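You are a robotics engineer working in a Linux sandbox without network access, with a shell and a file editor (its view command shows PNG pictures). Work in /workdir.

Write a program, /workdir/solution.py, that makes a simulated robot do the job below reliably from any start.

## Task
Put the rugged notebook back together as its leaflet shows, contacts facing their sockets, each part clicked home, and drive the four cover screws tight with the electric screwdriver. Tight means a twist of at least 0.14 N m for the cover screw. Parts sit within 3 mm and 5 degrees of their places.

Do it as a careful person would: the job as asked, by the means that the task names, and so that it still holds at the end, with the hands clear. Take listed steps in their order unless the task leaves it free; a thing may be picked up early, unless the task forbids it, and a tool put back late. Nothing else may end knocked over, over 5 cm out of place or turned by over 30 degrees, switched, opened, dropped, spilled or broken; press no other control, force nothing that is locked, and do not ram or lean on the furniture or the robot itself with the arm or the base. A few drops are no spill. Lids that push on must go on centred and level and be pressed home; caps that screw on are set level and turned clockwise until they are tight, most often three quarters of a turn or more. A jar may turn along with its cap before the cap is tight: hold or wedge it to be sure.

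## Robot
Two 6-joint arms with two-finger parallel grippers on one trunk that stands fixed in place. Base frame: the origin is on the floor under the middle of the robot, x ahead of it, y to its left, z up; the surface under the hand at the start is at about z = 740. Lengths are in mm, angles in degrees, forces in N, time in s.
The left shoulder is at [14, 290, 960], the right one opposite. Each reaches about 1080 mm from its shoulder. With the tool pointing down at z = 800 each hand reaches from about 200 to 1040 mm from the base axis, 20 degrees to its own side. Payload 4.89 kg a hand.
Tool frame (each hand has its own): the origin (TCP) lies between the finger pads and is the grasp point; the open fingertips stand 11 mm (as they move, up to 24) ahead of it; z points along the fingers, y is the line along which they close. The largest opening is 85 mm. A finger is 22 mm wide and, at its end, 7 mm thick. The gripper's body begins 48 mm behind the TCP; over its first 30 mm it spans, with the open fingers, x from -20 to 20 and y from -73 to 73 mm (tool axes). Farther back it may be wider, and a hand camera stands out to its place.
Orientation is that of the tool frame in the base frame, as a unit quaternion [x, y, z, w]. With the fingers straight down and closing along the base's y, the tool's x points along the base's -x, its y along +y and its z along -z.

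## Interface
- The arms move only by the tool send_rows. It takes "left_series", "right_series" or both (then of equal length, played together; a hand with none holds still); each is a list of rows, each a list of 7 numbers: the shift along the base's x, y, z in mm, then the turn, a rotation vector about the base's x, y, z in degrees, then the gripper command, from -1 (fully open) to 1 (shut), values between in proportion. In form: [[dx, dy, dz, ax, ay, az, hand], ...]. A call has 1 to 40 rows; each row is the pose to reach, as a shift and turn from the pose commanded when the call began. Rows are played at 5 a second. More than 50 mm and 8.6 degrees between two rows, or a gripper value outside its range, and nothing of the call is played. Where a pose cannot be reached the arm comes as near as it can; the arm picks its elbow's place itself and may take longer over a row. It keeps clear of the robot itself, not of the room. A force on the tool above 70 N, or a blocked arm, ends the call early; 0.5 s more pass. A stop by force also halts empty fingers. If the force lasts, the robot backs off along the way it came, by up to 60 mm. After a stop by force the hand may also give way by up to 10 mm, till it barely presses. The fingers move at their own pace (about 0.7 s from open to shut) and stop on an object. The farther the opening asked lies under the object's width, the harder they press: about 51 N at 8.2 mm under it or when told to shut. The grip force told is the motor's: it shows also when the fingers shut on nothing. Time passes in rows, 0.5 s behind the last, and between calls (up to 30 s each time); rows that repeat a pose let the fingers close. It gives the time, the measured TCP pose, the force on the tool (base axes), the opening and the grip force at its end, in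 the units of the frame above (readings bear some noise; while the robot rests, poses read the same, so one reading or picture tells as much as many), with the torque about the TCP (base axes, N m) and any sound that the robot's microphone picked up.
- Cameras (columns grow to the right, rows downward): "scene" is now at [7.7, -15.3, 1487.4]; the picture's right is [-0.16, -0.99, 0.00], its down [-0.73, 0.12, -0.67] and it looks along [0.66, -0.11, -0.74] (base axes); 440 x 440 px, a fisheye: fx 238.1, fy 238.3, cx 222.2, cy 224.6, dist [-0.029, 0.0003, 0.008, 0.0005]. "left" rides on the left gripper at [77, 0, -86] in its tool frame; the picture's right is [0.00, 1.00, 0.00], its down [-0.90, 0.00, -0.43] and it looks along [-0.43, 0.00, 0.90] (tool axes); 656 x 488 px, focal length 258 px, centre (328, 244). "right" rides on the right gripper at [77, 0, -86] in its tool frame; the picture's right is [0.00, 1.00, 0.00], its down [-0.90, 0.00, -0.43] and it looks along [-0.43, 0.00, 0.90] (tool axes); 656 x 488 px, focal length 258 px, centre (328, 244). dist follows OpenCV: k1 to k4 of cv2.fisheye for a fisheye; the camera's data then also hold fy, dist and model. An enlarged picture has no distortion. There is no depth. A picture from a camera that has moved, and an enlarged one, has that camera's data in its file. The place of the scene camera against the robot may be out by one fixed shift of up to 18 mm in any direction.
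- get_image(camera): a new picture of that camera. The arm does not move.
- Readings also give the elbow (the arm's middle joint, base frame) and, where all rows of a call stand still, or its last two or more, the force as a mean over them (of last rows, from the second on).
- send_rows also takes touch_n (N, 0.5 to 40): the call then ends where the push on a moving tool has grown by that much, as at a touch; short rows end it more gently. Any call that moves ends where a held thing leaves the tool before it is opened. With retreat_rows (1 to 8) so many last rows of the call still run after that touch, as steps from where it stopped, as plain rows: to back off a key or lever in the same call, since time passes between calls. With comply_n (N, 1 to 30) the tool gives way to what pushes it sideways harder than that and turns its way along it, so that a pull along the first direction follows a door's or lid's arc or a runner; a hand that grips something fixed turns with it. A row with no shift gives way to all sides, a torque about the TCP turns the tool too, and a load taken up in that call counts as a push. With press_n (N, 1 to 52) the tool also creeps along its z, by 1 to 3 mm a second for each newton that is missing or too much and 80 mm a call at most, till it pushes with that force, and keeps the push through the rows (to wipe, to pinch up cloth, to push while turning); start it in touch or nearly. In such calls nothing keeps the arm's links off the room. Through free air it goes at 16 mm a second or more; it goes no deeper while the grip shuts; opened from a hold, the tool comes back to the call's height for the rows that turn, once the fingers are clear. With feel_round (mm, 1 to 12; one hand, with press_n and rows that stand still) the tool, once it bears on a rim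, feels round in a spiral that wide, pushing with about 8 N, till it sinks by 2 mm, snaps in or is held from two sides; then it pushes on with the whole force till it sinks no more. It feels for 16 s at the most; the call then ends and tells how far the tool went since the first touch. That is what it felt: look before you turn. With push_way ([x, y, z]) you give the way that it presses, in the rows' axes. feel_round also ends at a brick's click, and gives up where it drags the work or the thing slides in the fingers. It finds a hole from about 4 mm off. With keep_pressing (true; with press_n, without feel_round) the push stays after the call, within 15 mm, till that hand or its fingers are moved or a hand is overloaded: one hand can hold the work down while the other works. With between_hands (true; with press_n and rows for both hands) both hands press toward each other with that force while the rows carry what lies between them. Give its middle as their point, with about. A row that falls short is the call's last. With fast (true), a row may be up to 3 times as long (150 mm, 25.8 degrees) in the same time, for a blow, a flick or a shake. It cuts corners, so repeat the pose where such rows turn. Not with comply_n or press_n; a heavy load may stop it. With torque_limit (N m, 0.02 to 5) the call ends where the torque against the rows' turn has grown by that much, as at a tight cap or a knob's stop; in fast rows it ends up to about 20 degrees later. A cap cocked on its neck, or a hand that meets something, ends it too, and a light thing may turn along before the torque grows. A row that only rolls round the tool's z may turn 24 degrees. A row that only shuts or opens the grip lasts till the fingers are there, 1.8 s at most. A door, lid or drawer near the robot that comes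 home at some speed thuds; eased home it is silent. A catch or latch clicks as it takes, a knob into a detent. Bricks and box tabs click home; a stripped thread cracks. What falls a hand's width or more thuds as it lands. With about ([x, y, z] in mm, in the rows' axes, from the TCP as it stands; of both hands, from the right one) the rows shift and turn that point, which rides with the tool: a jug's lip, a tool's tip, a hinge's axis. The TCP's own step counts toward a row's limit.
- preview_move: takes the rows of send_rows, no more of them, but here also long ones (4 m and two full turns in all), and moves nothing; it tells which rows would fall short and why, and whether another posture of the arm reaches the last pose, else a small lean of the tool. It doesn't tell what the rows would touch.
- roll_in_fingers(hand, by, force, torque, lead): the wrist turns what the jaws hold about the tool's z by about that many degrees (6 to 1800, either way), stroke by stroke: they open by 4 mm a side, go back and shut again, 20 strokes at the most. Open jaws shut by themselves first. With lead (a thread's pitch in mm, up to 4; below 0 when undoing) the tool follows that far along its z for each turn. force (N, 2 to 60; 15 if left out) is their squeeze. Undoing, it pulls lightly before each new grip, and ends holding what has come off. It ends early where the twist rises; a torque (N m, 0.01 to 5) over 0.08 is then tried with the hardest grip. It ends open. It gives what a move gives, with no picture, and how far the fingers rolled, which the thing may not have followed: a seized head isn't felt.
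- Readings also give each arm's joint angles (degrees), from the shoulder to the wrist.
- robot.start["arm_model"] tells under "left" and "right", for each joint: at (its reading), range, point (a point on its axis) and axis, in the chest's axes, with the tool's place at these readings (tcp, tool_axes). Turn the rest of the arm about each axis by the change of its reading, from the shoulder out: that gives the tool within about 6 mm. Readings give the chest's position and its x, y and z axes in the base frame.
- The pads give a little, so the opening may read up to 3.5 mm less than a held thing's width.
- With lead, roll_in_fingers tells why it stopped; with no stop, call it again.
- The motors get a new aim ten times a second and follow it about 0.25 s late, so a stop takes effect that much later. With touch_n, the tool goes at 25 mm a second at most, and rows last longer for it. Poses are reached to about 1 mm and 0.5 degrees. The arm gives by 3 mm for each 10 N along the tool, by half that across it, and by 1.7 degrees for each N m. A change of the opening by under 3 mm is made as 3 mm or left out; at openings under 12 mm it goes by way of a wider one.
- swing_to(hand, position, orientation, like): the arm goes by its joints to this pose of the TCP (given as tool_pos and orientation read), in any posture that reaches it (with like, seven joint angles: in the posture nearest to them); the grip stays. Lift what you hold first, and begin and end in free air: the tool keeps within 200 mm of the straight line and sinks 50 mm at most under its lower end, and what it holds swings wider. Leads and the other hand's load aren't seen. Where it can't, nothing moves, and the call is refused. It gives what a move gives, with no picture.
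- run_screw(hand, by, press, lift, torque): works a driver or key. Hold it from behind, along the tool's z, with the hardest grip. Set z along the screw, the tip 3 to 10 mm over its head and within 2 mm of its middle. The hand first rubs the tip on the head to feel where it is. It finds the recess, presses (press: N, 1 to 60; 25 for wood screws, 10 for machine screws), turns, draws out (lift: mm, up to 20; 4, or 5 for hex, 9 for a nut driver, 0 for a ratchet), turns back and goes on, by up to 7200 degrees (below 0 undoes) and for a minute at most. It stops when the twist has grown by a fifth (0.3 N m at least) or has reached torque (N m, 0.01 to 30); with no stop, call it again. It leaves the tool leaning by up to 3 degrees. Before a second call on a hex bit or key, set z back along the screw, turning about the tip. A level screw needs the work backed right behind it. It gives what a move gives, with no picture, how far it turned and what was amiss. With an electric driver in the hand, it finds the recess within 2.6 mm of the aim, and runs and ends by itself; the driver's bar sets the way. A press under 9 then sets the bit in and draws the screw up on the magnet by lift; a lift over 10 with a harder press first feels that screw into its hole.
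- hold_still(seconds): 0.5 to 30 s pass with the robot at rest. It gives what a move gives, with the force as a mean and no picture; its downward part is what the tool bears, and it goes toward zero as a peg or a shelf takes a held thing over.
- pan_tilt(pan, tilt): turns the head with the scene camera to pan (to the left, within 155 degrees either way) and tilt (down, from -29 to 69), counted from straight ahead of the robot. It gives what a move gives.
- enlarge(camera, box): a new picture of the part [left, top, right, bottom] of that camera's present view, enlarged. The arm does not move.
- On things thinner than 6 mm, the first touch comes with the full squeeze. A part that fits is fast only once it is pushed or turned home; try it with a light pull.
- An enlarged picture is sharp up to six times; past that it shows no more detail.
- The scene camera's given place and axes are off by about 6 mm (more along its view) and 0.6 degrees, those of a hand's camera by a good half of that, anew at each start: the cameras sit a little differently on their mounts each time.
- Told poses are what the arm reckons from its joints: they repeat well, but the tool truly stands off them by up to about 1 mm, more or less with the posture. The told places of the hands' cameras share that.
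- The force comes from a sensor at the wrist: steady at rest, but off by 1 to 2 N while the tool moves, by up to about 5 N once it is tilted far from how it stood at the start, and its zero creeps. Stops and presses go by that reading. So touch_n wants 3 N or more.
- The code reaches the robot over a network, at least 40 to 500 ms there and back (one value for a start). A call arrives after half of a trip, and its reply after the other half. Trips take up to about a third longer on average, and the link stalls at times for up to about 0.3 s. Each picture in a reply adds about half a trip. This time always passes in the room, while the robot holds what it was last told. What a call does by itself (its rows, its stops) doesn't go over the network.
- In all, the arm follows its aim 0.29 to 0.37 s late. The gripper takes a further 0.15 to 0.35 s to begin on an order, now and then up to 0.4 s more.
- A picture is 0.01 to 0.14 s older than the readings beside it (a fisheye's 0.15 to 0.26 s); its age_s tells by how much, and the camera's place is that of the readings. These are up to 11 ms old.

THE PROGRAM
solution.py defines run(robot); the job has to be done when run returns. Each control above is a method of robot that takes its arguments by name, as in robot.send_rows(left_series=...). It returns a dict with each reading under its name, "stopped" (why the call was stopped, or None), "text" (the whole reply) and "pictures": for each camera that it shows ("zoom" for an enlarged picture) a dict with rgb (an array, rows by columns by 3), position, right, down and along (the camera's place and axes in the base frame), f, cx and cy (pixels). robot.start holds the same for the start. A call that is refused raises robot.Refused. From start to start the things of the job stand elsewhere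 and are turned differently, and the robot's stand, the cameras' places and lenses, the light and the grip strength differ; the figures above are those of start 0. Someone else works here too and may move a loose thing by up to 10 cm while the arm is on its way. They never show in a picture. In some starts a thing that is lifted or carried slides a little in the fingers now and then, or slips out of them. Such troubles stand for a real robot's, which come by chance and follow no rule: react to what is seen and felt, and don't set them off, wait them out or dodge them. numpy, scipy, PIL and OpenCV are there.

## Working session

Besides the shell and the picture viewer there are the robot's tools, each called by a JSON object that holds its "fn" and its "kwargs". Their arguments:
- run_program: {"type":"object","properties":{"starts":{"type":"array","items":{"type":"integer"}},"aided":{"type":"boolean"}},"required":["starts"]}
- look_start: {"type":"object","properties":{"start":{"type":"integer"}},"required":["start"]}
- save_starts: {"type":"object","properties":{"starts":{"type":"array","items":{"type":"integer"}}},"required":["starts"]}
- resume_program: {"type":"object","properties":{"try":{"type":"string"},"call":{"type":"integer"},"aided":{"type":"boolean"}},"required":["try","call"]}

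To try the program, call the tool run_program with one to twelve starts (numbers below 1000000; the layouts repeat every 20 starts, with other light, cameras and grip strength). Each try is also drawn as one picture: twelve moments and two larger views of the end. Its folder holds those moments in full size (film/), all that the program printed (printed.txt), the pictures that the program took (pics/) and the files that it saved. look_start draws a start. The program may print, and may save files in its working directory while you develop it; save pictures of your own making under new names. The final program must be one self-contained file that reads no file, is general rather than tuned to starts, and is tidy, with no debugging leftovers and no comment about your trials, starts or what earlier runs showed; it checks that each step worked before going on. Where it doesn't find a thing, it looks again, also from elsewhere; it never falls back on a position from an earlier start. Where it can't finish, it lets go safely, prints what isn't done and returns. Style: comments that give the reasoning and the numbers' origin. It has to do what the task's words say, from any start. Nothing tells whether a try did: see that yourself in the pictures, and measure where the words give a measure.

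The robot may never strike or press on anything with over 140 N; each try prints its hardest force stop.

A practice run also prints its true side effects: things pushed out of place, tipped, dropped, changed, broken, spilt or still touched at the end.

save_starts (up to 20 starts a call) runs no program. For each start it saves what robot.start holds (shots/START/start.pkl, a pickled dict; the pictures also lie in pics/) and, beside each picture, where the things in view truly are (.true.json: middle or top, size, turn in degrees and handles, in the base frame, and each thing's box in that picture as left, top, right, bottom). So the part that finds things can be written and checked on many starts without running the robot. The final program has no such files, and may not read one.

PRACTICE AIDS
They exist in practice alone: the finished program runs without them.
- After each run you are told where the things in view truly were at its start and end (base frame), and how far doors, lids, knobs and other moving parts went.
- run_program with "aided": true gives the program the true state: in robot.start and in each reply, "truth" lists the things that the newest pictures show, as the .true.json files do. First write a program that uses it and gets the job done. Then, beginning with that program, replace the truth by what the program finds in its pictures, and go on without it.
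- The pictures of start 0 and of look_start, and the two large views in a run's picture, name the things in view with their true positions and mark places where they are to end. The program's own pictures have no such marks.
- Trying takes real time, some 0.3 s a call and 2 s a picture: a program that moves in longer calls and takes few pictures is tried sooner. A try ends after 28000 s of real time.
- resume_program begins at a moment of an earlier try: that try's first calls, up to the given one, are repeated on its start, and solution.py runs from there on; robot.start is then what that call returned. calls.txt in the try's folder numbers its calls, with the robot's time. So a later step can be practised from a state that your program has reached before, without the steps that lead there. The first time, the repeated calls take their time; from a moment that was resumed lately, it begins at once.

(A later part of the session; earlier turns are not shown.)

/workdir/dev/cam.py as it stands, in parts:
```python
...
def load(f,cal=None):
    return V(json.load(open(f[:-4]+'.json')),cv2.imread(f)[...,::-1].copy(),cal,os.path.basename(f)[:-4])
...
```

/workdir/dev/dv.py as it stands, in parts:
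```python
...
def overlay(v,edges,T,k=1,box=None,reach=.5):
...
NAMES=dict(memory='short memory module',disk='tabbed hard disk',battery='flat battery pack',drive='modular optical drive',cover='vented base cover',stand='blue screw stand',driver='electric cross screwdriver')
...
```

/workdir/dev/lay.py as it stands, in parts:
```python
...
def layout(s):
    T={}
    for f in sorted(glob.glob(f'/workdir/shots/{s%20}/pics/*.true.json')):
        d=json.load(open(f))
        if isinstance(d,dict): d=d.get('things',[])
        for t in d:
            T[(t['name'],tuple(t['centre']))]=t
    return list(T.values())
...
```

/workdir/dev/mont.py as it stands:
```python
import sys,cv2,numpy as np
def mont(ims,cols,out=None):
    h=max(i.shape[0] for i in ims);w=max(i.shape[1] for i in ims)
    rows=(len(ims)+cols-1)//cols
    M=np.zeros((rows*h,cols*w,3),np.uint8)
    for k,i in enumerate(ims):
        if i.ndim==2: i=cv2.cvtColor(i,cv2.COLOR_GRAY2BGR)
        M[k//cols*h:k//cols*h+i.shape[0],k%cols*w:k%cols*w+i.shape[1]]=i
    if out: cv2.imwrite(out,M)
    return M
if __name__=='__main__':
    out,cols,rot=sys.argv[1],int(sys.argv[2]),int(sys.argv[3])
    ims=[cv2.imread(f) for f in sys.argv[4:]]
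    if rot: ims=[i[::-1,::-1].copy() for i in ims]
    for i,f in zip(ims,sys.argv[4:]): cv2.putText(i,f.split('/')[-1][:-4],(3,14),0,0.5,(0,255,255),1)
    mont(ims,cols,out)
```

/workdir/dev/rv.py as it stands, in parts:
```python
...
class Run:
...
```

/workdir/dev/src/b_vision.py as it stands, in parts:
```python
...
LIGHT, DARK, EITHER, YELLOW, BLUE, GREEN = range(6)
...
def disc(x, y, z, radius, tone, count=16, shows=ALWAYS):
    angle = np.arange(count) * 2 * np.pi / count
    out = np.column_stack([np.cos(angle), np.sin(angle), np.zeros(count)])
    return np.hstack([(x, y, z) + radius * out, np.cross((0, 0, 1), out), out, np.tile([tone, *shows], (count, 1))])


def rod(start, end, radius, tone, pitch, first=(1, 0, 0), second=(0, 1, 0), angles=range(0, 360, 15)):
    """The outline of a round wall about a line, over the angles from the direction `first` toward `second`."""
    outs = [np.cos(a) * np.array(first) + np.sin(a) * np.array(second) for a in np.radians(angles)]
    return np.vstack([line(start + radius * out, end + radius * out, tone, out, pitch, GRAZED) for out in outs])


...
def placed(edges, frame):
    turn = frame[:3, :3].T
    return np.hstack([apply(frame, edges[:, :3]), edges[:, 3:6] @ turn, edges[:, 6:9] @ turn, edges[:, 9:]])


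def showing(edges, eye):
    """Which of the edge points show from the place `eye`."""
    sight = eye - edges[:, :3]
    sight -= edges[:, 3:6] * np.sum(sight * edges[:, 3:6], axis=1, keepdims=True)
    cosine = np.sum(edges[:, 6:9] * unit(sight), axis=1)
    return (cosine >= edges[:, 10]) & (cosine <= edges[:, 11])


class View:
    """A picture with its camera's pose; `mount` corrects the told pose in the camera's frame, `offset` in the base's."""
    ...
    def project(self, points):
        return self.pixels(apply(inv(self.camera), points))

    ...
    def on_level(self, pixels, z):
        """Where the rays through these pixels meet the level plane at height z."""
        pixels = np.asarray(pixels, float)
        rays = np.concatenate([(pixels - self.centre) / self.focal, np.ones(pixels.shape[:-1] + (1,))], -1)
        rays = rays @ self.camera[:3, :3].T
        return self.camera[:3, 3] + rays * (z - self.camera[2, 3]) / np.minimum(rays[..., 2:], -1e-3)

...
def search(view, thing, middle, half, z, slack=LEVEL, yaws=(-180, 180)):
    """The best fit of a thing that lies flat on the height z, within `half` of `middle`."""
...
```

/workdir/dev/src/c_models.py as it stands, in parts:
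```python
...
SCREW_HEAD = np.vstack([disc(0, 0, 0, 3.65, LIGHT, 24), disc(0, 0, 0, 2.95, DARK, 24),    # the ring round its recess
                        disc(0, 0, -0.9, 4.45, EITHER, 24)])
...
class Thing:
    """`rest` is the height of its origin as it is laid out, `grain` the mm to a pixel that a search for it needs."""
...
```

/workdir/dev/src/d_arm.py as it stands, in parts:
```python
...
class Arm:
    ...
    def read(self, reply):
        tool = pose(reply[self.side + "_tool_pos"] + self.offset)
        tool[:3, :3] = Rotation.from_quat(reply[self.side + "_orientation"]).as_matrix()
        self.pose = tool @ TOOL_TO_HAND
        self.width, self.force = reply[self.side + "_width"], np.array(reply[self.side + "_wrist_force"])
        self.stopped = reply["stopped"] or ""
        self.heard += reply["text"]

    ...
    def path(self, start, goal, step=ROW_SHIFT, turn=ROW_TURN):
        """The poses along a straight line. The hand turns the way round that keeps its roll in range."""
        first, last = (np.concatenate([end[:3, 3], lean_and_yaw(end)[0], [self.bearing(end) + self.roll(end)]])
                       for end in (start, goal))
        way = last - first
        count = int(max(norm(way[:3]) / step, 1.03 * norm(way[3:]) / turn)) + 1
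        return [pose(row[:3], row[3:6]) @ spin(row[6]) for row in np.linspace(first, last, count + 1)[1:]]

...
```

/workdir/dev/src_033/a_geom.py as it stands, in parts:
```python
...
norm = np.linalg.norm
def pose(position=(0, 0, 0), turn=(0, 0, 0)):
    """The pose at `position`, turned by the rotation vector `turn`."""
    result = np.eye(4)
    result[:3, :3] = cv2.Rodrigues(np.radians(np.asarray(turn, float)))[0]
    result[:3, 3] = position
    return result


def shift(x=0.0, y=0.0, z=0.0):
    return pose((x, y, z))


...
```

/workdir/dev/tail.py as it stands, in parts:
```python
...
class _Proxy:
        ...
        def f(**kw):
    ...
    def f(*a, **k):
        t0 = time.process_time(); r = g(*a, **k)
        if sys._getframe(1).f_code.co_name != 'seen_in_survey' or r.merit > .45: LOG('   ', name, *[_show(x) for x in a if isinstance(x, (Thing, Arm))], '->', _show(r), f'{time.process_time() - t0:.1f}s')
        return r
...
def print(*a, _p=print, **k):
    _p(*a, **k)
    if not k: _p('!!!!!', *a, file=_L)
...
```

```bash
cd /workdir; sed -n 108,146p runs/034_start11/log.txt | cut -c1-250
```

```text
    search notebook@540.4 -134.7 740.0 0.0 0.0 -0.2 -> Fit(540.4 -134.4 739.6 0.2 0.0 -0.2 s0.79 v1.00) 0.1s
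    see_notebook right -> [540.4 -134.4 740.0 0.0 0.0 -0.2] 0.1s
#71 t118 enlarge right [139, 0, 537, 296] module[716, 63, 756]y-93t0 disk[682, 297, 749]y-85t0 pack[430, 268, 748]y-82t0 drive[555, 272, 771]y-175t90 cover[540, -135, 784]y-90t0 screw[695, -209, 752]y-75t0 screw[702, -238, 752]y-75t0 screw[710, -267,
      fit check_seated Fit(540.3 -134.5 776.5 0.1 -0.1 -0.2 s0.94 v1.00) d -0.1 0.2 -0.5 0.1 -0.1 0.1
===== 2 drops call 71
    search screw stand -> Fit(530.9 -57.9 739.8 -0.3 0.2 89.5 s0.61 v1.00) 0.2s
    search screw stand -> Fit(277.8 405.3 739.9 1.0 0.9 133.1 s0.52 v1.00) 0.2s
    search screw stand -> Fit(284.3 -408.1 740.1 -0.8 0.7 46.2 s0.49 v1.00) 0.2s
    search screw stand -> Fit(913.9 -89.1 740.1 -0.1 0.0 85.4 s0.58 v1.00) 0.2s
    search screw stand -> Fit(639.3 556.2 740.2 0.3 0.0 89.6 s0.50 v1.00) 0.2s
    search screw stand -> Fit(946.6 -657.7 740.1 -0.1 0.0 -124.3 s0.54 v1.00) 0.2s
    seen_in_survey screw stand -> ([530.9 -57.9 739.8 -0.3 0.2 89.5],[913.9 -89.1 740.1 -0.1 0.0 85.4],[946.6 -657.7 740.1 -0.1 0.0 -124.3]) 1.5s
#72 t122 r r3  [544.5 -58.3 885.5 -0.2 0.1 0.1] F [0.2, 0.5, -0.2] w 85.2  
#73 t122 enlarge right [188, 74, 483, 294] module[716, 63, 756]y-93t0 disk[682, 297, 749]y-85t0 pack[430, 268, 748]y-82t0 drive[555, 272, 771]y-175t90 cover[540, -135, 784]y-90t0 screw[695, -209, 752]y-75t0 screw[702, -238, 752]y-75t0 screw[710, -267
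    search screw stand -> Fit(563.1 -79.4 740.0 -0.0 0.0 89.7 s0.14 v1.00) 0.1s
    settle_pose screw stand -> Fit(563.1 -79.4 740.0 -0.0 0.0 89.6 s0.13 v1.00) 0.0s
#74 t122 enlarge right [0, 0, 656, 488] module[716, 63, 756]y-93t0 disk[682, 297, 749]y-85t0 pack[430, 268, 748]y-82t0 drive[555, 272, 771]y-175t90 cover[540, -135, 784]y-90t0 screw[695, -209, 752]y-75t0 screw[702, -238, 752]y-75t0 screw[710, -267, 7
    search screw stand -> Fit(555.1 54.1 740.0 0.0 0.0 179.7 s0.17 v1.00) 0.2s
    settle_pose screw stand -> Fit(555.1 54.1 740.0 0.0 0.0 179.7 s0.17 v1.00) 0.0s
#75 t124 r r2  [583.6 -93.7 886.2 1.6 -4.0 0.1] F [-0.4, -0.1, -0.4] w 85.2  
#76 t126 r r8  [916.6 -93.4 886.7 1.7 -3.9 0.5] F [-4.8, 0.8, 2.0] w 85.2  
#77 t127 r r2  [918.0 -93.2 887.0 1.6 -3.9 -0.0] F [-5.1, 0.5, 4.4] w 85.2  
#78 t127 enlarge right [186, 71, 479, 290] module[716, 63, 756]y-93t0 disk[682, 297, 749]y-85t0 pack[430, 268, 748]y-82t0 drive[555, 272, 771]y-175t90 cover[540, -135, 784]y-90t0 screw[695, -209, 752]y-75t0 screw[702, -238, 752]y-75t0 screw[710, -267
    search screw stand -> Fit(892.8 -70.5 740.0 0.2 0.0 -86.7 s0.54 v1.00) 0.1s
    settle_pose screw stand -> Fit(892.8 -70.5 740.0 0.3 0.0 -86.7 s0.54 v1.00) 0.0s
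#79 t127 enlarge right [0, 0, 656, 488] module[716, 63, 756]y-93t0 disk[682, 297, 749]y-85t0 pack[430, 268, 748]y-82t0 drive[555, 272, 771]y-175t90 cover[540, -135, 784]y-90t0 screw[695, -209, 752]y-75t0 screw[702, -238, 752]y-75t0 screw[710, -267, 7
    search screw stand -> Fit(884.2 -8.7 740.0 -0.0 0.0 -71.1 s0.27 v1.00) 0.2s
    settle_pose screw stand -> Fit(884.2 -8.7 740.0 -0.0 0.0 -71.1 s0.27 v1.00) 0.0s
#80 t132 r r13  [950.0 -655.2 885.7 -1.3 -4.4 -0.2] F [-0.5, 0.4, -0.4] w 85.2  
#81 t132 enlarge right [189, 71, 483, 289] module[706, 59, 756]y-96t0 disk[682, 297, 749]y-85t0 pack[430, 268, 748]y-82t0 drive[555, 272, 771]y-175t90 cover[540, -135, 784]y-90t0 screw[695, -209, 752]y-75t0 screw[702, -238, 752]y-75t0 screw[710, -267
    search screw stand@892.8 -70.5 740.0 0.3 0.0 -86.7 -> Fit(923.9 -621.7 740.0 0.0 0.0 179.7 s0.29 v1.00) 0.1s
    settle_pose screw stand@892.8 -70.5 740.0 0.3 0.0 -86.7 -> Fit(923.9 -621.7 740.0 0.0 0.0 179.7 s0.29 v1.00) 0.0s
#82 t132 enlarge right [0, 0, 656, 488] module[706, 59, 756]y-96t0 disk[682, 297, 749]y-85t0 pack[430, 268, 748]y-82t0 drive[555, 272, 771]y-175t90 cover[540, -135, 784]y-90t0 screw[695, -209, 752]y-75t0 screw[702, -238, 752]y-75t0 screw[710, -267, 7
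    search screw stand@892.8 -70.5 740.0 0.3 0.0 -86.7 -> Fit(1050.1 -689.7 740.0 0.0 0.0 179.7 s0.29 v1.00) 0.1s
    settle_pose screw stand@892.8 -70.5 740.0 0.3 0.0 -86.7 -> Fit(1050.1 -689.7 740.0 0.0 0.0 179.7 s0.29 v1.00) 0.0s
#83 t134 r r13  [890.1 -646.2 907.9 -1.2 -5.2 0.8] F [4.3, -0.5, -3.8] w 85.2 stopped in row 4 (right hand): the force on the tool passed its limit at 118 N (the readings are from after the stop); the commanded pose is now the measured one 
trouble the arm was stopped on its way
#84 t137 r r13  [902.4 -72.9 885.4 0.9 -2.3 -0.6] F [-1.8, -1.0, 0.8] w 85.5  
#85 t137 enlarge right [183, 69, 481, 291] module[706, 59, 756]y-96t0 disk[682, 297, 749]y-85t0 pack[430, 268, 748]y-82t0 drive[555, 272, 771]y-175t90 cover[540, -135, 784]y-90t0 screw[695, -209, 752]y-75t0 screw[702, -238, 752]y-75t0 screw[710, -267
```

View /workdir/runs/034_start11/film.png

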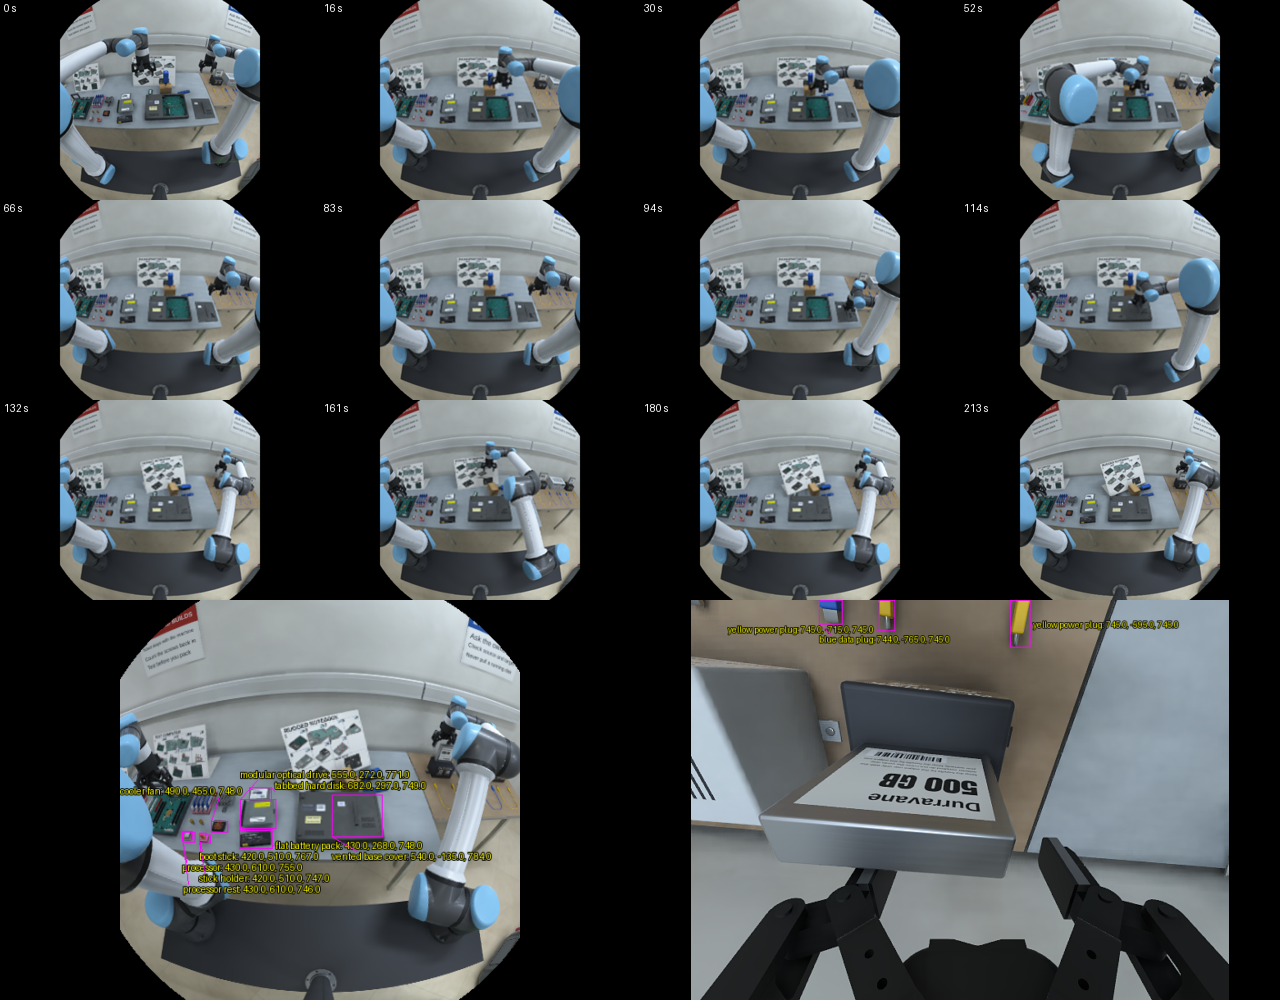

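```bash
cd /workdir; grep -n "scene\|seen_in_survey\|search base cover" runs/034_start11/log.txt | cut -c1-200 | head -50; sed -n 66,100p runs/034_start11/log.txt | cut -c1-150 | grep -v scene
```

```text
5:#4 t7 get_image scene None
6:#5 t7 enlarge scene [103, 186, 246, 328]
7:#6 t7 enlarge scene [198, 186, 341, 328]
8:#7 t7 enlarge scene [27, 189, 163, 325]
9:#8 t7 enlarge scene [281, 188, 417, 324]
10:#9 t7 enlarge scene [123, 130, 241, 249]
11:#10 t7 enlarge scene [202, 130, 321, 249]
12:#11 t7 enlarge scene [61, 135, 174, 248]
13:#12 t7 enlarge scene [270, 134, 383, 248]
15:    seen_in_survey notebook -> ([535.9 -138.1 752.0 -0.5 0.0 -0.6]) 2.6s
17:    seen_in_survey screwdriver -> ([731.2 -81.2 977.0 -1.5 0.6 -93.3]) 1.4s
51:    search base cover -> Fit(517.0 -395.5 740.1 -0.2 0.1 -2.1 s0.79 v1.00) 0.3s
52:    seen_in_survey base cover -> ([517.0 -395.5 740.1 -0.2 0.1 -2.1]) 2.4s
55:    search base cover -> Fit(518.2 -395.4 739.8 0.0 0.2 -1.8 s0.96 v1.00) 0.2s
77:    search base cover@518.3 -395.1 804.1 0.1 0.0 -1.9 -> Fit(518.9 -394.3 739.7 -0.0 0.1 -1.8 s0.93 v1.00) 0.2s
119:    seen_in_survey screw stand -> ([530.9 -57.9 739.8 -0.3 0.2 89.5],[913.9 -89.1 740.1 -0.1 0.0 85.4],[946.6 -657.7 740.1 -0.1 0.0 -124.3]) 1.5s
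158:    seen_in_survey screw stand@892.8 -70.5 740.0 0.3 0.0 -86.7 -> ([530.9 -57.9 739.8 -0.3 0.2 89.5],[913.9 -89.1 740.1 -0.1 0.0 85.4],[946.6 -657.7 740.1 -0.1 0.0 -124.3]) 1.5s
201:    seen_in_survey screw stand@892.8 -70.5 740.0 0.3 0.0 -86.7 -> ([530.9 -57.9 739.8 -0.3 0.2 89.5],[913.9 -89.1 740.1 -0.1 0.0 85.4],[946.6 -657.7 740.1 -0.1 0.0 -124.3]) 1.5s
244:    seen_in_survey screw stand@892.8 -70.5 740.0 0.3 0.0 -86.7 -> ([530.9 -57.9 739.8 -0.3 0.2 89.5],[913.9 -89.1 740.1 -0.1 0.0 85.4],[946.6 -657.7 740.1 -0.1 0.0 -124.3]) 1.4s
#45 t76 r r4  [518.0 -395.1 767.9 0.2 -0.1 -1.6] F [-0.4, 0.2, -0.2] w 12.8  
#46 t78 r r3  [518.0 -395.1 832.3 0.2 -0.2 -1.7] F [-0.3, 0.6, -0.5] w 0.0 stopped in row 3 (right hand): the held thing left the tool; the comma 
!!!!! Trouble in cover: the base cover slipped out of the fingers.
#47 t80 r r8  [516.0 -135.0 1029.2 -0.1 0.0 -0.1] F [-0.1, 0.5, -0.3] w 85.2  
#48 t80 enlarge right [100, 0, 565, 346] module[716, 63, 756]y-93t0 disk[682, 297, 749]y-85t0 pack[430, 268, 748]y-82t0 drive[555, 272, 771]y-175t90 c
    search notebook@540.4 -134.7 740.0 0.0 0.0 -0.2 -> Fit(540.4 -134.9 740.6 0.1 0.1 -0.2 s0.94 v1.00) 0.2s
    settle_pose notebook@540.4 -134.7 740.0 0.0 0.0 -0.2 -> Fit(540.3 -135.0 740.8 0.1 0.2 -0.2 s0.94 v1.00) 0.0s
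    locate notebook@540.3 -135.0 740.8 0.1 0.2 -0.2 ->  0.2s
===== 1 cover call 48
#49 t83 r r7  [511.2 -395.5 963.4 0.0 0.0 -0.1] F [-0.3, 0.8, -0.1] w 85.2  
#50 t83 enlarge right [131, 17, 535, 317] module[716, 63, 756]y-93t0 disk[682, 297, 749]y-85t0 pack[430, 268, 748]y-82t0 drive[555, 272, 771]y-175t90 
    search base cover@518.3 -395.1 804.1 0.1 0.0 -1.9 -> Fit(518.9 -394.3 739.7 -0.0 0.1 -1.8 s0.93 v1.00) 0.2s
    settle_pose base cover@518.3 -395.1 804.1 0.1 0.0 -1.9 -> Fit(518.9 -394.3 739.7 -0.0 0.2 -1.8 s0.93 v1.00) 0.0s
    locate base cover@518.9 -394.3 739.7 -0.0 0.2 -1.8 ->  0.2s
    choose -> (right,[0.0 0.0 28.5 0.0 0.0 0.0]) 0.0s
#51 t86 r r3  [519.1 -394.4 831.9 0.1 0.3 -1.7] F [-0.3, 0.4, 0.1] w 28.5  
#52 t87 r r2  [518.8 -394.3 813.0 0.1 0.3 -1.7] F [-0.3, 0.1, -0.4] w 28.5  
#53 t87 enlarge right [119, 50, 555, 375] module[716, 63, 756]y-93t0 disk[682, 297, 749]y-85t0 pack[430, 268, 748]y-82t0 drive[555, 272, 771]y-175t90 
    settle_pose base cover@518.9 -394.3 739.7 -0.0 0.2 -1.8 -> Fit(519.0 -394.3 739.6 0.1 0.1 -1.8 s0.85 v1.00) 0.0s
      fit pick Fit(519.2 -394.3 739.6 0.2 -0.0 -1.8 s0.80 v1.00) d 0.1 0.0 0.0 0.1 -0.1 0.0
#54 t88 r r2  [519.1 -394.1 783.0 0.1 0.3 -1.7] F [-0.4, 0.5, 0.3] w 28.5  
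#55 t91 r r10 {'touch_n': 4.0} [518.9 -394.1 767.7 0.1 -0.2 -1.7] F [-0.3, 0.3, -0.2] w 28.5  
#56 t94 r r4  [518.9 -394.3 767.8 0.1 -0.2 -1.7] F [-1.3, 0.2, 0.8] w 12.8  
#57 t95 r r3  [518.7 -394.3 831.8 0.1 -0.2 -1.7] F [0.0, 0.4, -1.7] w 12.8  
#58 t96 r r2  [518.8 -394.4 832.0 0.1 -0.7 -0.3] F [0.2, 0.2, -1.9] w 12.8  
#59 t99 r r11  [540.3 -134.6 831.6 0.1 -0.7 -0.2] F [-0.3, -0.2, -1.8] w 12.8  
#60 t99 enlarge right [65, 18, 618, 430] module[716, 63, 756]y-93t0 disk[682, 297, 749]y-85t0 pack[430, 268, 748]y-82t0 drive[555, 272, 771]y-175t90 c
    true_grip right base cover -> [0.2 -0.2 28.1 -0.2 -0.1 0.2] s0.86 d -0.4 0.2 0.2 0.2 -0.3 -0.1
#61 t99 enlarge right [49, 0, 656, 451] module[716, 63, 756]y-93t0 disk[682, 297, 749]y-85t0 pack[430, 268, 748]y-82t0 drive[555, 272, 771]y-175t90 co
      fit see_notebook Fit(540.5 -134.8 740.0 0.0 -0.0 -0.2 s0.38 v0.92) d 0.1 -0.2 0.0 0.0 -0.0 0.0
    search notebook@540.4 -134.7 740.0 0.0 0.0 -0.2 -> Fit(540.6 -134.8 739.9 0.0 -0.0 -0.2 s0.38 v0.92) 0.1s
    see_notebook right -> [540.5 -134.8 740.0 0.0 -0.0 -0.2] 0.1s
#62 t101 r r2  [541.1 -135.7 818.8 0.1 -0.2 -0.2] F [-0.2, 0.1, -1.6] w 12.8  
#63 t104 r r12 {'touch_n': 4.0} [540.4 -135.0 806.4 -0.2 -0.2 0.1] F [-0.1, 0.0, -0.4] w 12.8 stopped in row 11 (right hand): the force on the tool ch
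#64 t106 r r8 {'press_n': 12, 'comply_n': 2} [540.6 -134.9 806.1 -0.2 -0.1 0.1] F [-1.0, -2.0, 11.6] w 12.8  
```

```bash
cd /workdir; cat > /tmp/t1.py <<'EOF'
exec(open('/workdir/dev/rv.py').read())
from mont import mont
r=Run('034_start11')
ims=[cv2.imread(r.files[n]) for n in (6,8,10,12)]
print([i.shape for i in ims])
mont(ims,4,'/tmp/m.png')
for s in range(20):
    import lay
    L=lay.layout(s); nb=[t for t in L if t['name']=='rugged notebook'][0]; c=np.array(nb['centre'][:2])-(0,65)
    g=lambda n:[np.array(t['centre'][:2])-c for t in L if t['name']==n and 'size' in t]
    print(s,c,*[(k[:4],g(n)[0].astype(int).tolist()) for k,n in {**NAMES,'leaf':'leaflet'}.items() if g(n)], [(t['name'],(np.array(t['centre'][:2])-c).astype(int).tolist(),t['foot_top_z'][1]) for t in L if 'size' in t and t['foot_top_z'][1]>800 and not any(w in t['name'] for w in ('screwdriver','leaflet','tool block','way bar'))])
EOF
python3 /tmp/t1.py
```

```text
[(440, 440, 3), (440, 440, 3), (440, 440, 3), (440, 440, 3)]
0 [ 690. -185.] ('memo', [151, 278]) ('disk', [142, 408]) ('batt', [-141, 422]) ('driv', [-4, 375]) ('cove', [-49, -241]) ('stan', [161, -227]) ('driv', [185, 15]) []
1 [590.  15.] ('memo', [203, 270]) ('disk', [155, 406]) ('batt', [-101, 377]) ('driv', [28, 406]) ('cove', [-54, -234]) ('stan', [91, -261]) ('driv', [200, 75]) []
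2 [ 690. -185.] ('memo', [174, 319]) ('disk', [161, 476]) ('batt', [-102, 353]) ('driv', [15, 367]) ('cove', [-26, -227]) ('stan', [124, -217]) ('driv', [184, 59]) []
3 [ 490. -135.] ('memo', [201, 218]) ('disk', [177, 442]) ('batt', [-119, 403]) ('driv', [15, 367]) ('cove', [-42, -266]) ('stan', [200, -173]) ('driv', [192, 54]) []
4 [690. -85.] ('memo', [158, 307]) ('disk', [73, 479]) ('batt', [-106, 398]) ('driv', [20, 337]) ('cove', [-37, -270]) ('stan', [183, -146]) ('driv', [194, 49]) []
5 [640.  15.] ('memo', [159, 279]) ('disk', [166, 468]) ('batt', [-115, 367]) ('driv', [13, 355]) ('cove', [-76, -246]) ('driv', [196, 31]) ('leaf', [342, 343]) []Traceback (most recent call last):
  File "/tmp/t1.py", line 9, in <module>
    L=lay.layout(s); nb=[t for t in L if t['name']=='rugged notebook'][0]; c=np.array(nb['centre'][:2])-(0,65)
                        ~~~~~~~~~~~~~~~~~~~~~~~~~~~~~~~~~~~~~~~~~~~~~~^^^
IndexError: list index out of range
```

View /tmp/m.png

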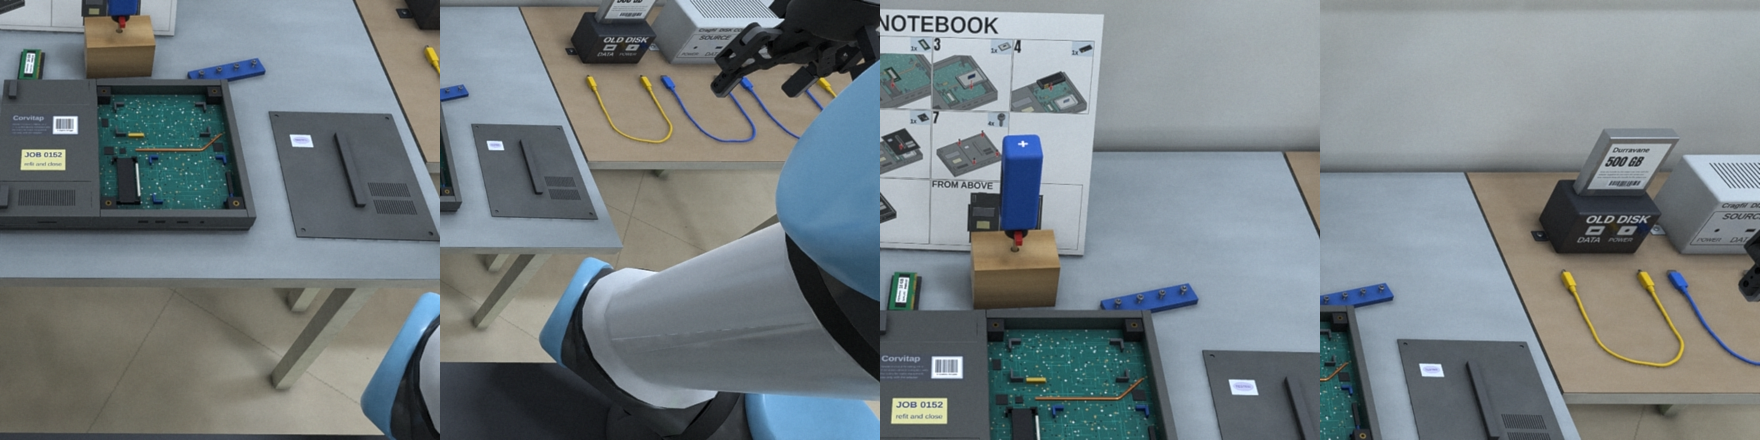

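```bash
cd /workdir; cat > dev/drops.py <<'EOF'
exec(open('/workdir/dev/rv.py').read())
from mont import mont
def drops():
    out=[]
    for d in sorted(glob.glob('/workdir/runs/034_start*')):
        if not os.path.exists(d+'/drops.pkl'): continue
        D=pickle.load(open(d+'/drops.pkl','rb'))
        T=[t for t in D[0]['truth'] if t['name']=='cover screw' and 'size' in t]
        for k,t in enumerate(T):
            if 2*k+2>=len(D): break
            m,n=D[1+2*k],D[2+2*k]
            out.append(dict(run=d.split('start')[1],t=t,mid=View(m['pic'],m['mount'],m['offset']),near=View(n['pic'],n['mount'],n['offset']),N=m['N'],all=View(D[0]['pic'],D[0]['mount'],D[0]['offset']),screws=T))
    return out
EOF
cat > /tmp/t1.py <<'EOF'
exec(open('/workdir/dev/drops.py').read())
ims=[]
for o in drops():
    v=o['near']; p=v.project(np.array(o['t']['centre'],float)).astype(int)
    im=np.clip(v.image[...,::-1],0,255).astype(np.uint8)[max(0,p[1]-90):p[1]+90,max(0,p[0]-90):p[0]+90].copy()
    im=cv2.resize(im,(180,180)); cv2.putText(im,f"{o['run']} y{o['t']['yaw']:.0f} t{o['t']['tilt']}",(2,12),0,.4,(0,255,255)); ims.append(im)
mont(ims,8,'/tmp/m.png')
EOF
python3 /tmp/t1.py
```

```text
Traceback (most recent call last):
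  File "/tmp/t1.py", line 6, in <module>
    im=cv2.resize(im,(180,180)); cv2.putText(im,f"{o['run']} y{o['t']['yaw']:.0f} t{o['t']['tilt']}",(2,12),0,.4,(0,255,255)); ims.append(im)
cv2.error: OpenCV(4.12.0) /io/opencv/modules/imgproc/src/resize.cpp:4208: error: (-215:Assertion failed) !ssize.empty() in function 'resize'
```

View /tmp/m.png

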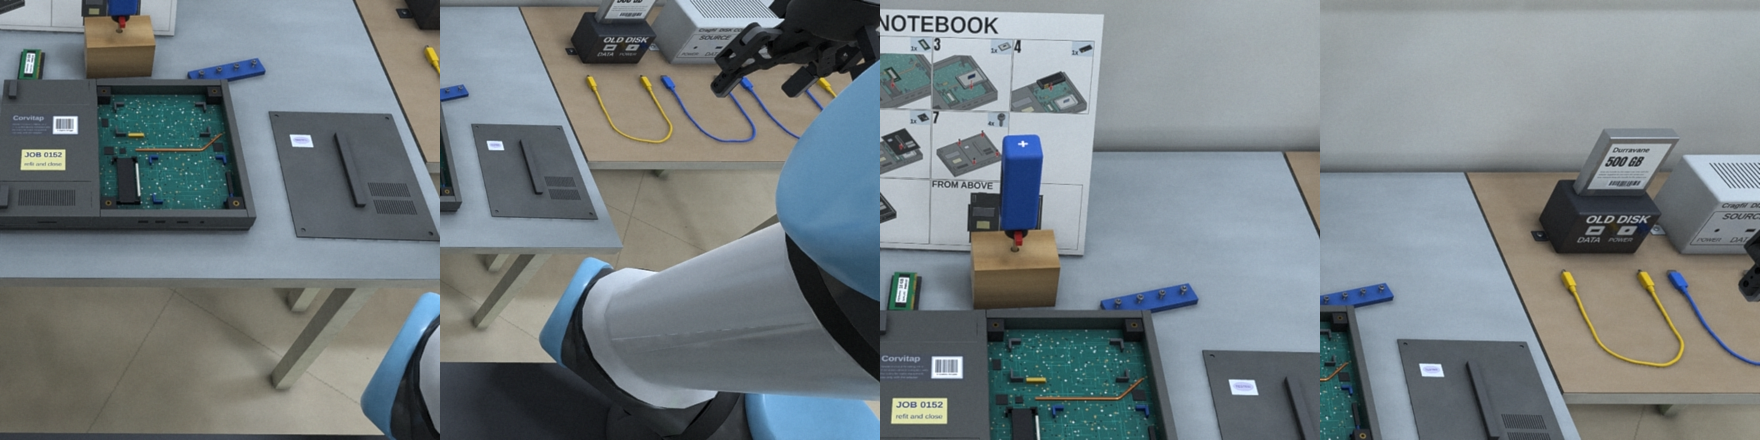

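```bash
cd /workdir; grep -n "^trouble" runs/034*/log.txt | grep -v start11; cat > dev/drops.py <<'EOF'
exec(open('/workdir/dev/rv.py').read())
from mont import mont
def drops():
    out=[]
    for d in sorted(glob.glob('/workdir/runs/034_start*')):
        if not os.path.exists(d+'/drops.pkl'): continue
        D=pickle.load(open(d+'/drops.pkl','rb')); V=lambda m:View(m['pic'],m['mount'],m['offset'])
        for m,n in zip(D,D[1:]):
            if m['tag']=='mid' and n['tag']=='near':
                T=[t for t in n['truth'] if t['name']=='cover screw' and 'size' in t]; v=V(n)
                if not T: continue
                t=min(T,key=lambda t:norm(v.project(np.array(t['centre'],float))-(328,244)))
                out.append(dict(run=d.split('start')[1],t=t,mid=V(m),near=v,N=m['N'],all=V(D[0]),screws=[t for t in D[0]['truth'] if t['name']=='cover screw' and 'size' in t]))
    return out
EOF
python3 /tmp/t1.py
```

```text
runs/034_start12/log.txt:348:trouble there is no screw on the stand
runs/034_start12/log.txt:354:trouble there is no screw on the stand
runs/034_start12/log.txt:360:trouble there is no screw on the stand
runs/034_start12/log.txt:366:trouble there is no screw on the stand
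runs/034_start14/log.txt:371:trouble there is no screw on the stand
runs/034_start14/log.txt:380:trouble there is no screw on the stand
runs/034_start14/log.txt:389:trouble there is no screw on the stand
runs/034_start14/log.txt:398:trouble there is no screw on the stand
runs/034_start16/log.txt:170:trouble the arm does not get where it is sent
runs/034_start9/log.txt:352:trouble there is no screw on the stand
runs/034_start9/log.txt:358:trouble there is no screw on the stand
runs/034_start9/log.txt:364:trouble there is no screw on the stand
runs/034_start9/log.txt:373:trouble there is no screw on the stand
```

View /tmp/m.png

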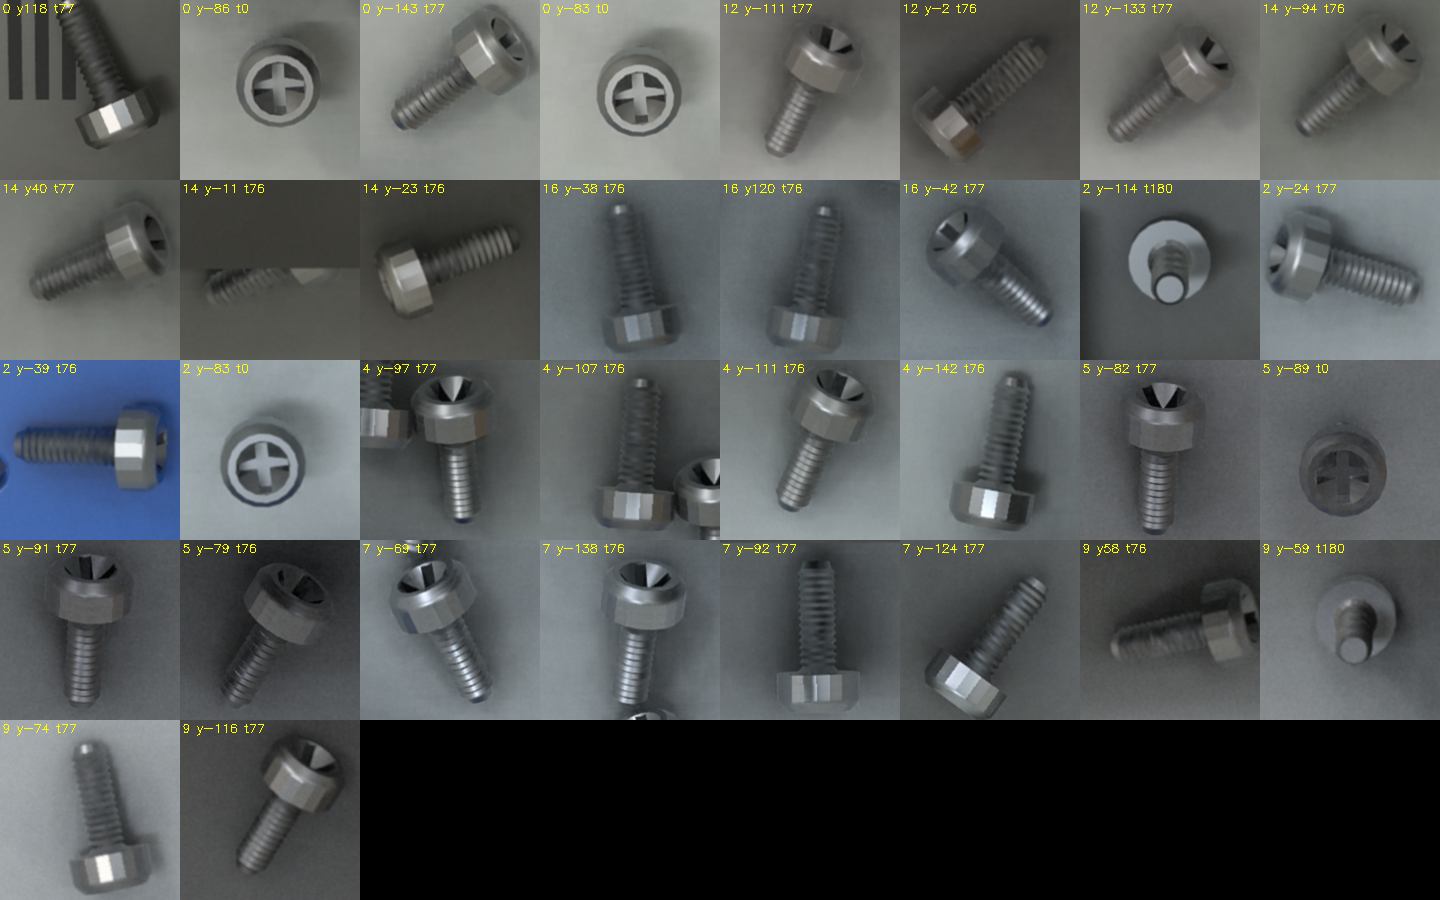

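```bash
cd /workdir; sed -n 164,172p runs/034_start16/log.txt | cut -c1-260; grep -h "leant\|lean" runs/034_start{0,2,4,5,7,9,12,14,16}/log.txt | cut -c1-260 | head
```

```text
#107 t204 r r7  [765.3 -85.0 953.3 -0.3 -0.0 0.1] F [-0.2, 0.3, -0.6] w 85.2  
#108 t204 enlarge right [0, 0, 656, 488] module[820, 288, 756]y-84t0 disk[803, 445, 749]y39t0 pack[517, 369, 748]y76t0 drive[652, 347, 771]y172t90 cover[640, 15, 784]y-90t0 screw[758, -117, 743]y3t77 screw[756, -140, 743]y-38t76 screw[774, -121, 743]y120t76 sc
{'name': 'cover screw', 'centre': [758.0, -117.0, 743.0], 'size': [9.0, 9.0, 16.0], 'yaw': 3.0, 'tilt': 77, 'foot_top_z': [735.0, 751.0]}
#109 t206 r r4  [853.6 -66.5 866.3 1.5 -0.6 0.2] F [-5.4, -2.0, 20.7] w 86.0  
#110 t207 r r2  [854.1 -66.6 865.8 2.0 -1.0 0.5] F [-5.6, -1.8, 31.4] w 85.6  
#111 t209 r r2  [853.9 -66.4 866.2 1.4 -0.9 0.3] F [-9.6, -4.4, 50.2] w 86.0  
trouble the arm does not get where it is sent
{'name': 'cover screw', 'centre': [756.0, -140.0, 743.0], 'size': [9.0, 9.0, 16.0], 'yaw': -38.0, 'tilt': 76, 'foot_top_z': [736.0, 751.0]}
#112 t211 r r4  [810.6 -175.5 827.4 -4.9 2.2 -1.1] F [-0.5, 0.4, -0.3] w 85.2  
```

```bash
cd /workdir; cat > /tmp/t1.py <<'EOF'
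exec(open('/workdir/dev/drops.py').read())
LY=shift(13.0,0,1.6)@pose(turn=(0,-76.6,0))
shape=np.vstack([rod(np.array((0,0,1.)),np.array((0,0,11.)),1.85,EITHER,.8),rod(np.array((0,0,12.)),np.array((0,0,14.8)),4.45,EITHER,.6)])
def arcs(e,F):
    e=placed(e,F); return e[e[:,8]>-0.1]
L=np.vstack([placed(shape,LY),arcs(np.vstack([disc(0,0,12,4.45,EITHER,24),disc(0,0,16,3.65,EITHER,20),disc(0,0,0,1.3,EITHER,8)]),LY)])
L[:,8]=np.where(L[:,10]==-2,L[:,8],L[:,8])
UP=placed(SCREW_HEAD,shift(z=16)); HD=np.vstack([disc(0,0,4,4.45,EITHER,24),disc(0,0,16,1.35,LIGHT,12)])
TH=[Thing('ly',L,0,.4),Thing('up',UP,0,.4),Thing('hd',HD,0,.4)]
SL=(2,2,.1,.01,.01,5)
ims=[]
for o in drops():
    t=o['t']; c=np.array(t['centre'],float); z=740 if c[2]<750 else 750 if c[2]<760 else 780
    row=[]
    for v,half in ((o['mid'],90),(o['near'],15)):
        t0=time.time()
        mid=v.on_level((328,244),z) if half>50 else c
        F=[search(v,th,mid,half,z,SL,(-180,180) if th.name=='ly' else (0,1)) for th in TH]
        row.append(' '.join(f'{th.name} {f.merit:.2f} d{norm(f.position[:2]-c[:2]):3.0f}' for th,f in zip(TH,F)))
    print(o['run'].rjust(2),str(t['tilt']).rjust(3),z,' | '.join(row))
    k=int(np.argmax([f.merit for f in F])); p=v.project(c).astype(int)
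    ims.append(cv2.resize(overlay(v,TH[k].edges[showing(placed(TH[k].edges,F[k].pose),v.camera[:3,3])],F[k].pose,1,(p[0]-90,p[1]-90,p[0]+90,p[1]+90)),(180,180)))
mont(ims,8,'/tmp/m.png')
EOF
time python3 /tmp/t1.py
```

```text
 0  77 780 ly 0.57 d 49 up 0.42 d 54 hd 0.58 d  2 | ly 0.57 d 22 up 0.50 d  7 hd 0.64 d  2
 0   0 740 ly 0.43 d 63 up 0.97 d  3 hd 0.69 d  2 | ly 0.54 d  1 up 0.99 d  3 hd 0.78 d  1
 0  77 740 ly 0.51 d 30 up 0.62 d 66 hd 0.81 d 67 | ly 0.84 d  6 up 0.49 d  8 hd 0.50 d  7
 0   0 740 ly 0.41 d 66 up 0.97 d  2 hd 0.72 d  0 | ly 0.52 d  2 up 1.00 d  2 hd 0.81 d  1
12  77 740 ly 0.51 d106 up 0.31 d 26 hd 0.47 d  6 | ly 0.43 d  5 up 0.29 d  7 hd 0.47 d  2
12  76 740 ly 0.38 d 86 up 0.38 d 90 hd 0.36 d  3 | ly 0.84 d  6 up 0.39 d  4 hd 0.56 d  5
12  77 740 ly 0.57 d 92 up 0.27 d 81 hd 0.53 d  4 | ly 0.43 d  5 up 0.29 d  7 hd 0.28 d  5
14  76 740 ly 0.54 d104 up 0.31 d  4 hd 0.53 d  5 | ly 0.40 d  6 up 0.31 d  8 hd 0.28 d  6
14  77 740 ly 0.40 d 73 up 0.29 d 71 hd 0.42 d 67 | ly 0.38 d  7 up 0.29 d  9 hd 0.47 d  8
14  76 740 ly 0.48 d 66 up 0.42 d112 hd 0.33 d 91 | ly 0.30 d 18 up 0.25 d  1 hd 0.31 d  5
14  76 780 ly 0.60 d103 up 0.39 d 97 hd 0.44 d102 | ly 0.60 d  5 up 0.44 d  3 hd 0.50 d  4
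16  76 740 ly 0.32 d 92 up 0.31 d 89 hd 0.47 d  4 | ly 0.52 d  6 up 0.36 d  2 hd 0.44 d  6
16  76 740 ly 0.46 d 56 up 0.36 d 73 hd 0.53 d  4 | ly 0.41 d 20 up 0.28 d 16 hd 0.44 d 17
16  77 740 ly 0.87 d 65 up 0.33 d 59 hd 0.42 d 63 | ly 0.62 d  4 up 0.36 d  7 hd 0.47 d  4
 2 180 780 ly 0.73 d 62 up 0.58 d  3 hd 1.00 d  0 | ly 0.22 d 14 up 0.60 d  3 hd 1.00 d  0
 2  77 740 ly 0.32 d 58 up 0.28 d 69 hd 0.36 d 48 | ly 0.90 d  6 up 0.44 d  5 hd 0.44 d  6
 2  76 750 ly 0.56 d 45 up 0.67 d 51 hd 0.58 d 54 | ly 0.81 d  5 up 0.29 d  7 hd 0.64 d  4
 2   0 740 ly 0.33 d 35 up 1.00 d  1 hd 0.75 d  2 | ly 0.52 d  3 up 1.00 d  1 hd 0.81 d  3
 4  77 740 ly 0.57 d 67 up 0.39 d 72 hd 0.44 d  7 | ly 0.56 d  7 up 0.38 d  8 hd 0.61 d 10
 4  76 740 ly 0.84 d 32 up 0.40 d 32 hd 0.61 d 32 | ly 0.70 d  9 up 0.47 d  9 hd 0.69 d 12
 4  76 740 ly 0.48 d 72 up 0.31 d 34 hd 0.56 d 35 | ly 0.46 d  6 up 0.38 d  9 hd 0.50 d  3
 4  76 740 ly 0.63 d 67 up 0.43 d 82 hd 0.56 d  2 | ly 0.90 d  5 up 0.53 d  2 hd 0.53 d  3
 5  77 740 ly 0.51 d 56 up 0.67 d 44 hd 0.69 d 42 | ly 0.51 d  4 up 0.35 d  4 hd 0.56 d  2
 5   0 740 ly 0.57 d 90 up 0.78 d  1 hd 0.61 d 45 | ly 0.46 d  3 up 0.72 d  1 hd 0.64 d  3
 5  77 740 ly 0.54 d 61 up 0.92 d 65 hd 0.58 d 69 | ly 0.57 d  5 up 0.43 d  8 hd 0.64 d  2
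 5  76 740 ly 0.51 d124 up 0.96 d 44 hd 0.83 d 46 | ly 0.75 d  4 up 0.53 d  7 hd 0.50 d  4
 7  77 740 ly 0.48 d 60 up 0.43 d  4 hd 0.61 d  4 | ly 0.51 d  6 up 0.43 d  8 hd 0.67 d  5
 7  76 740 ly 0.38 d 48 up 0.42 d 48 hd 0.47 d  4 | ly 0.59 d 13 up 0.51 d  9 hd 0.53 d  5
 7  77 740 ly 0.62 d 74 up 0.43 d 76 hd 0.53 d 82 | ly 0.63 d  4 up 0.39 d  2 hd 0.53 d  3
 7  77 780 ly 0.71 d 74 up 0.46 d119 hd 0.53 d 88 | ly 0.78 d  6 up 0.49 d  2 hd 0.58 d  4
 9  76 740 ly 0.44 d106 up 0.31 d 48 hd 0.36 d111 | ly 0.60 d  9 up 0.53 d  8 hd 0.67 d  6
 9 180 740 ly 0.37 d155 up 0.29 d 42 hd 0.31 d 75 | ly 0.48 d 10 up 0.49 d  3 hd 0.81 d  1
 9  77 740 ly 0.84 d  6 up 0.28 d113 hd 0.64 d121 | ly 0.84 d  6 up 0.43 d  3 hd 0.50 d  4
 9  77 780 ly 0.63 d 36 up 0.40 d 34 hd 0.58 d 32 | ly 0.83 d  6 up 0.49 d  8 hd 0.67 d  6
real	0m33.120s
user	0m31.814s
sys	0m1.604s
```

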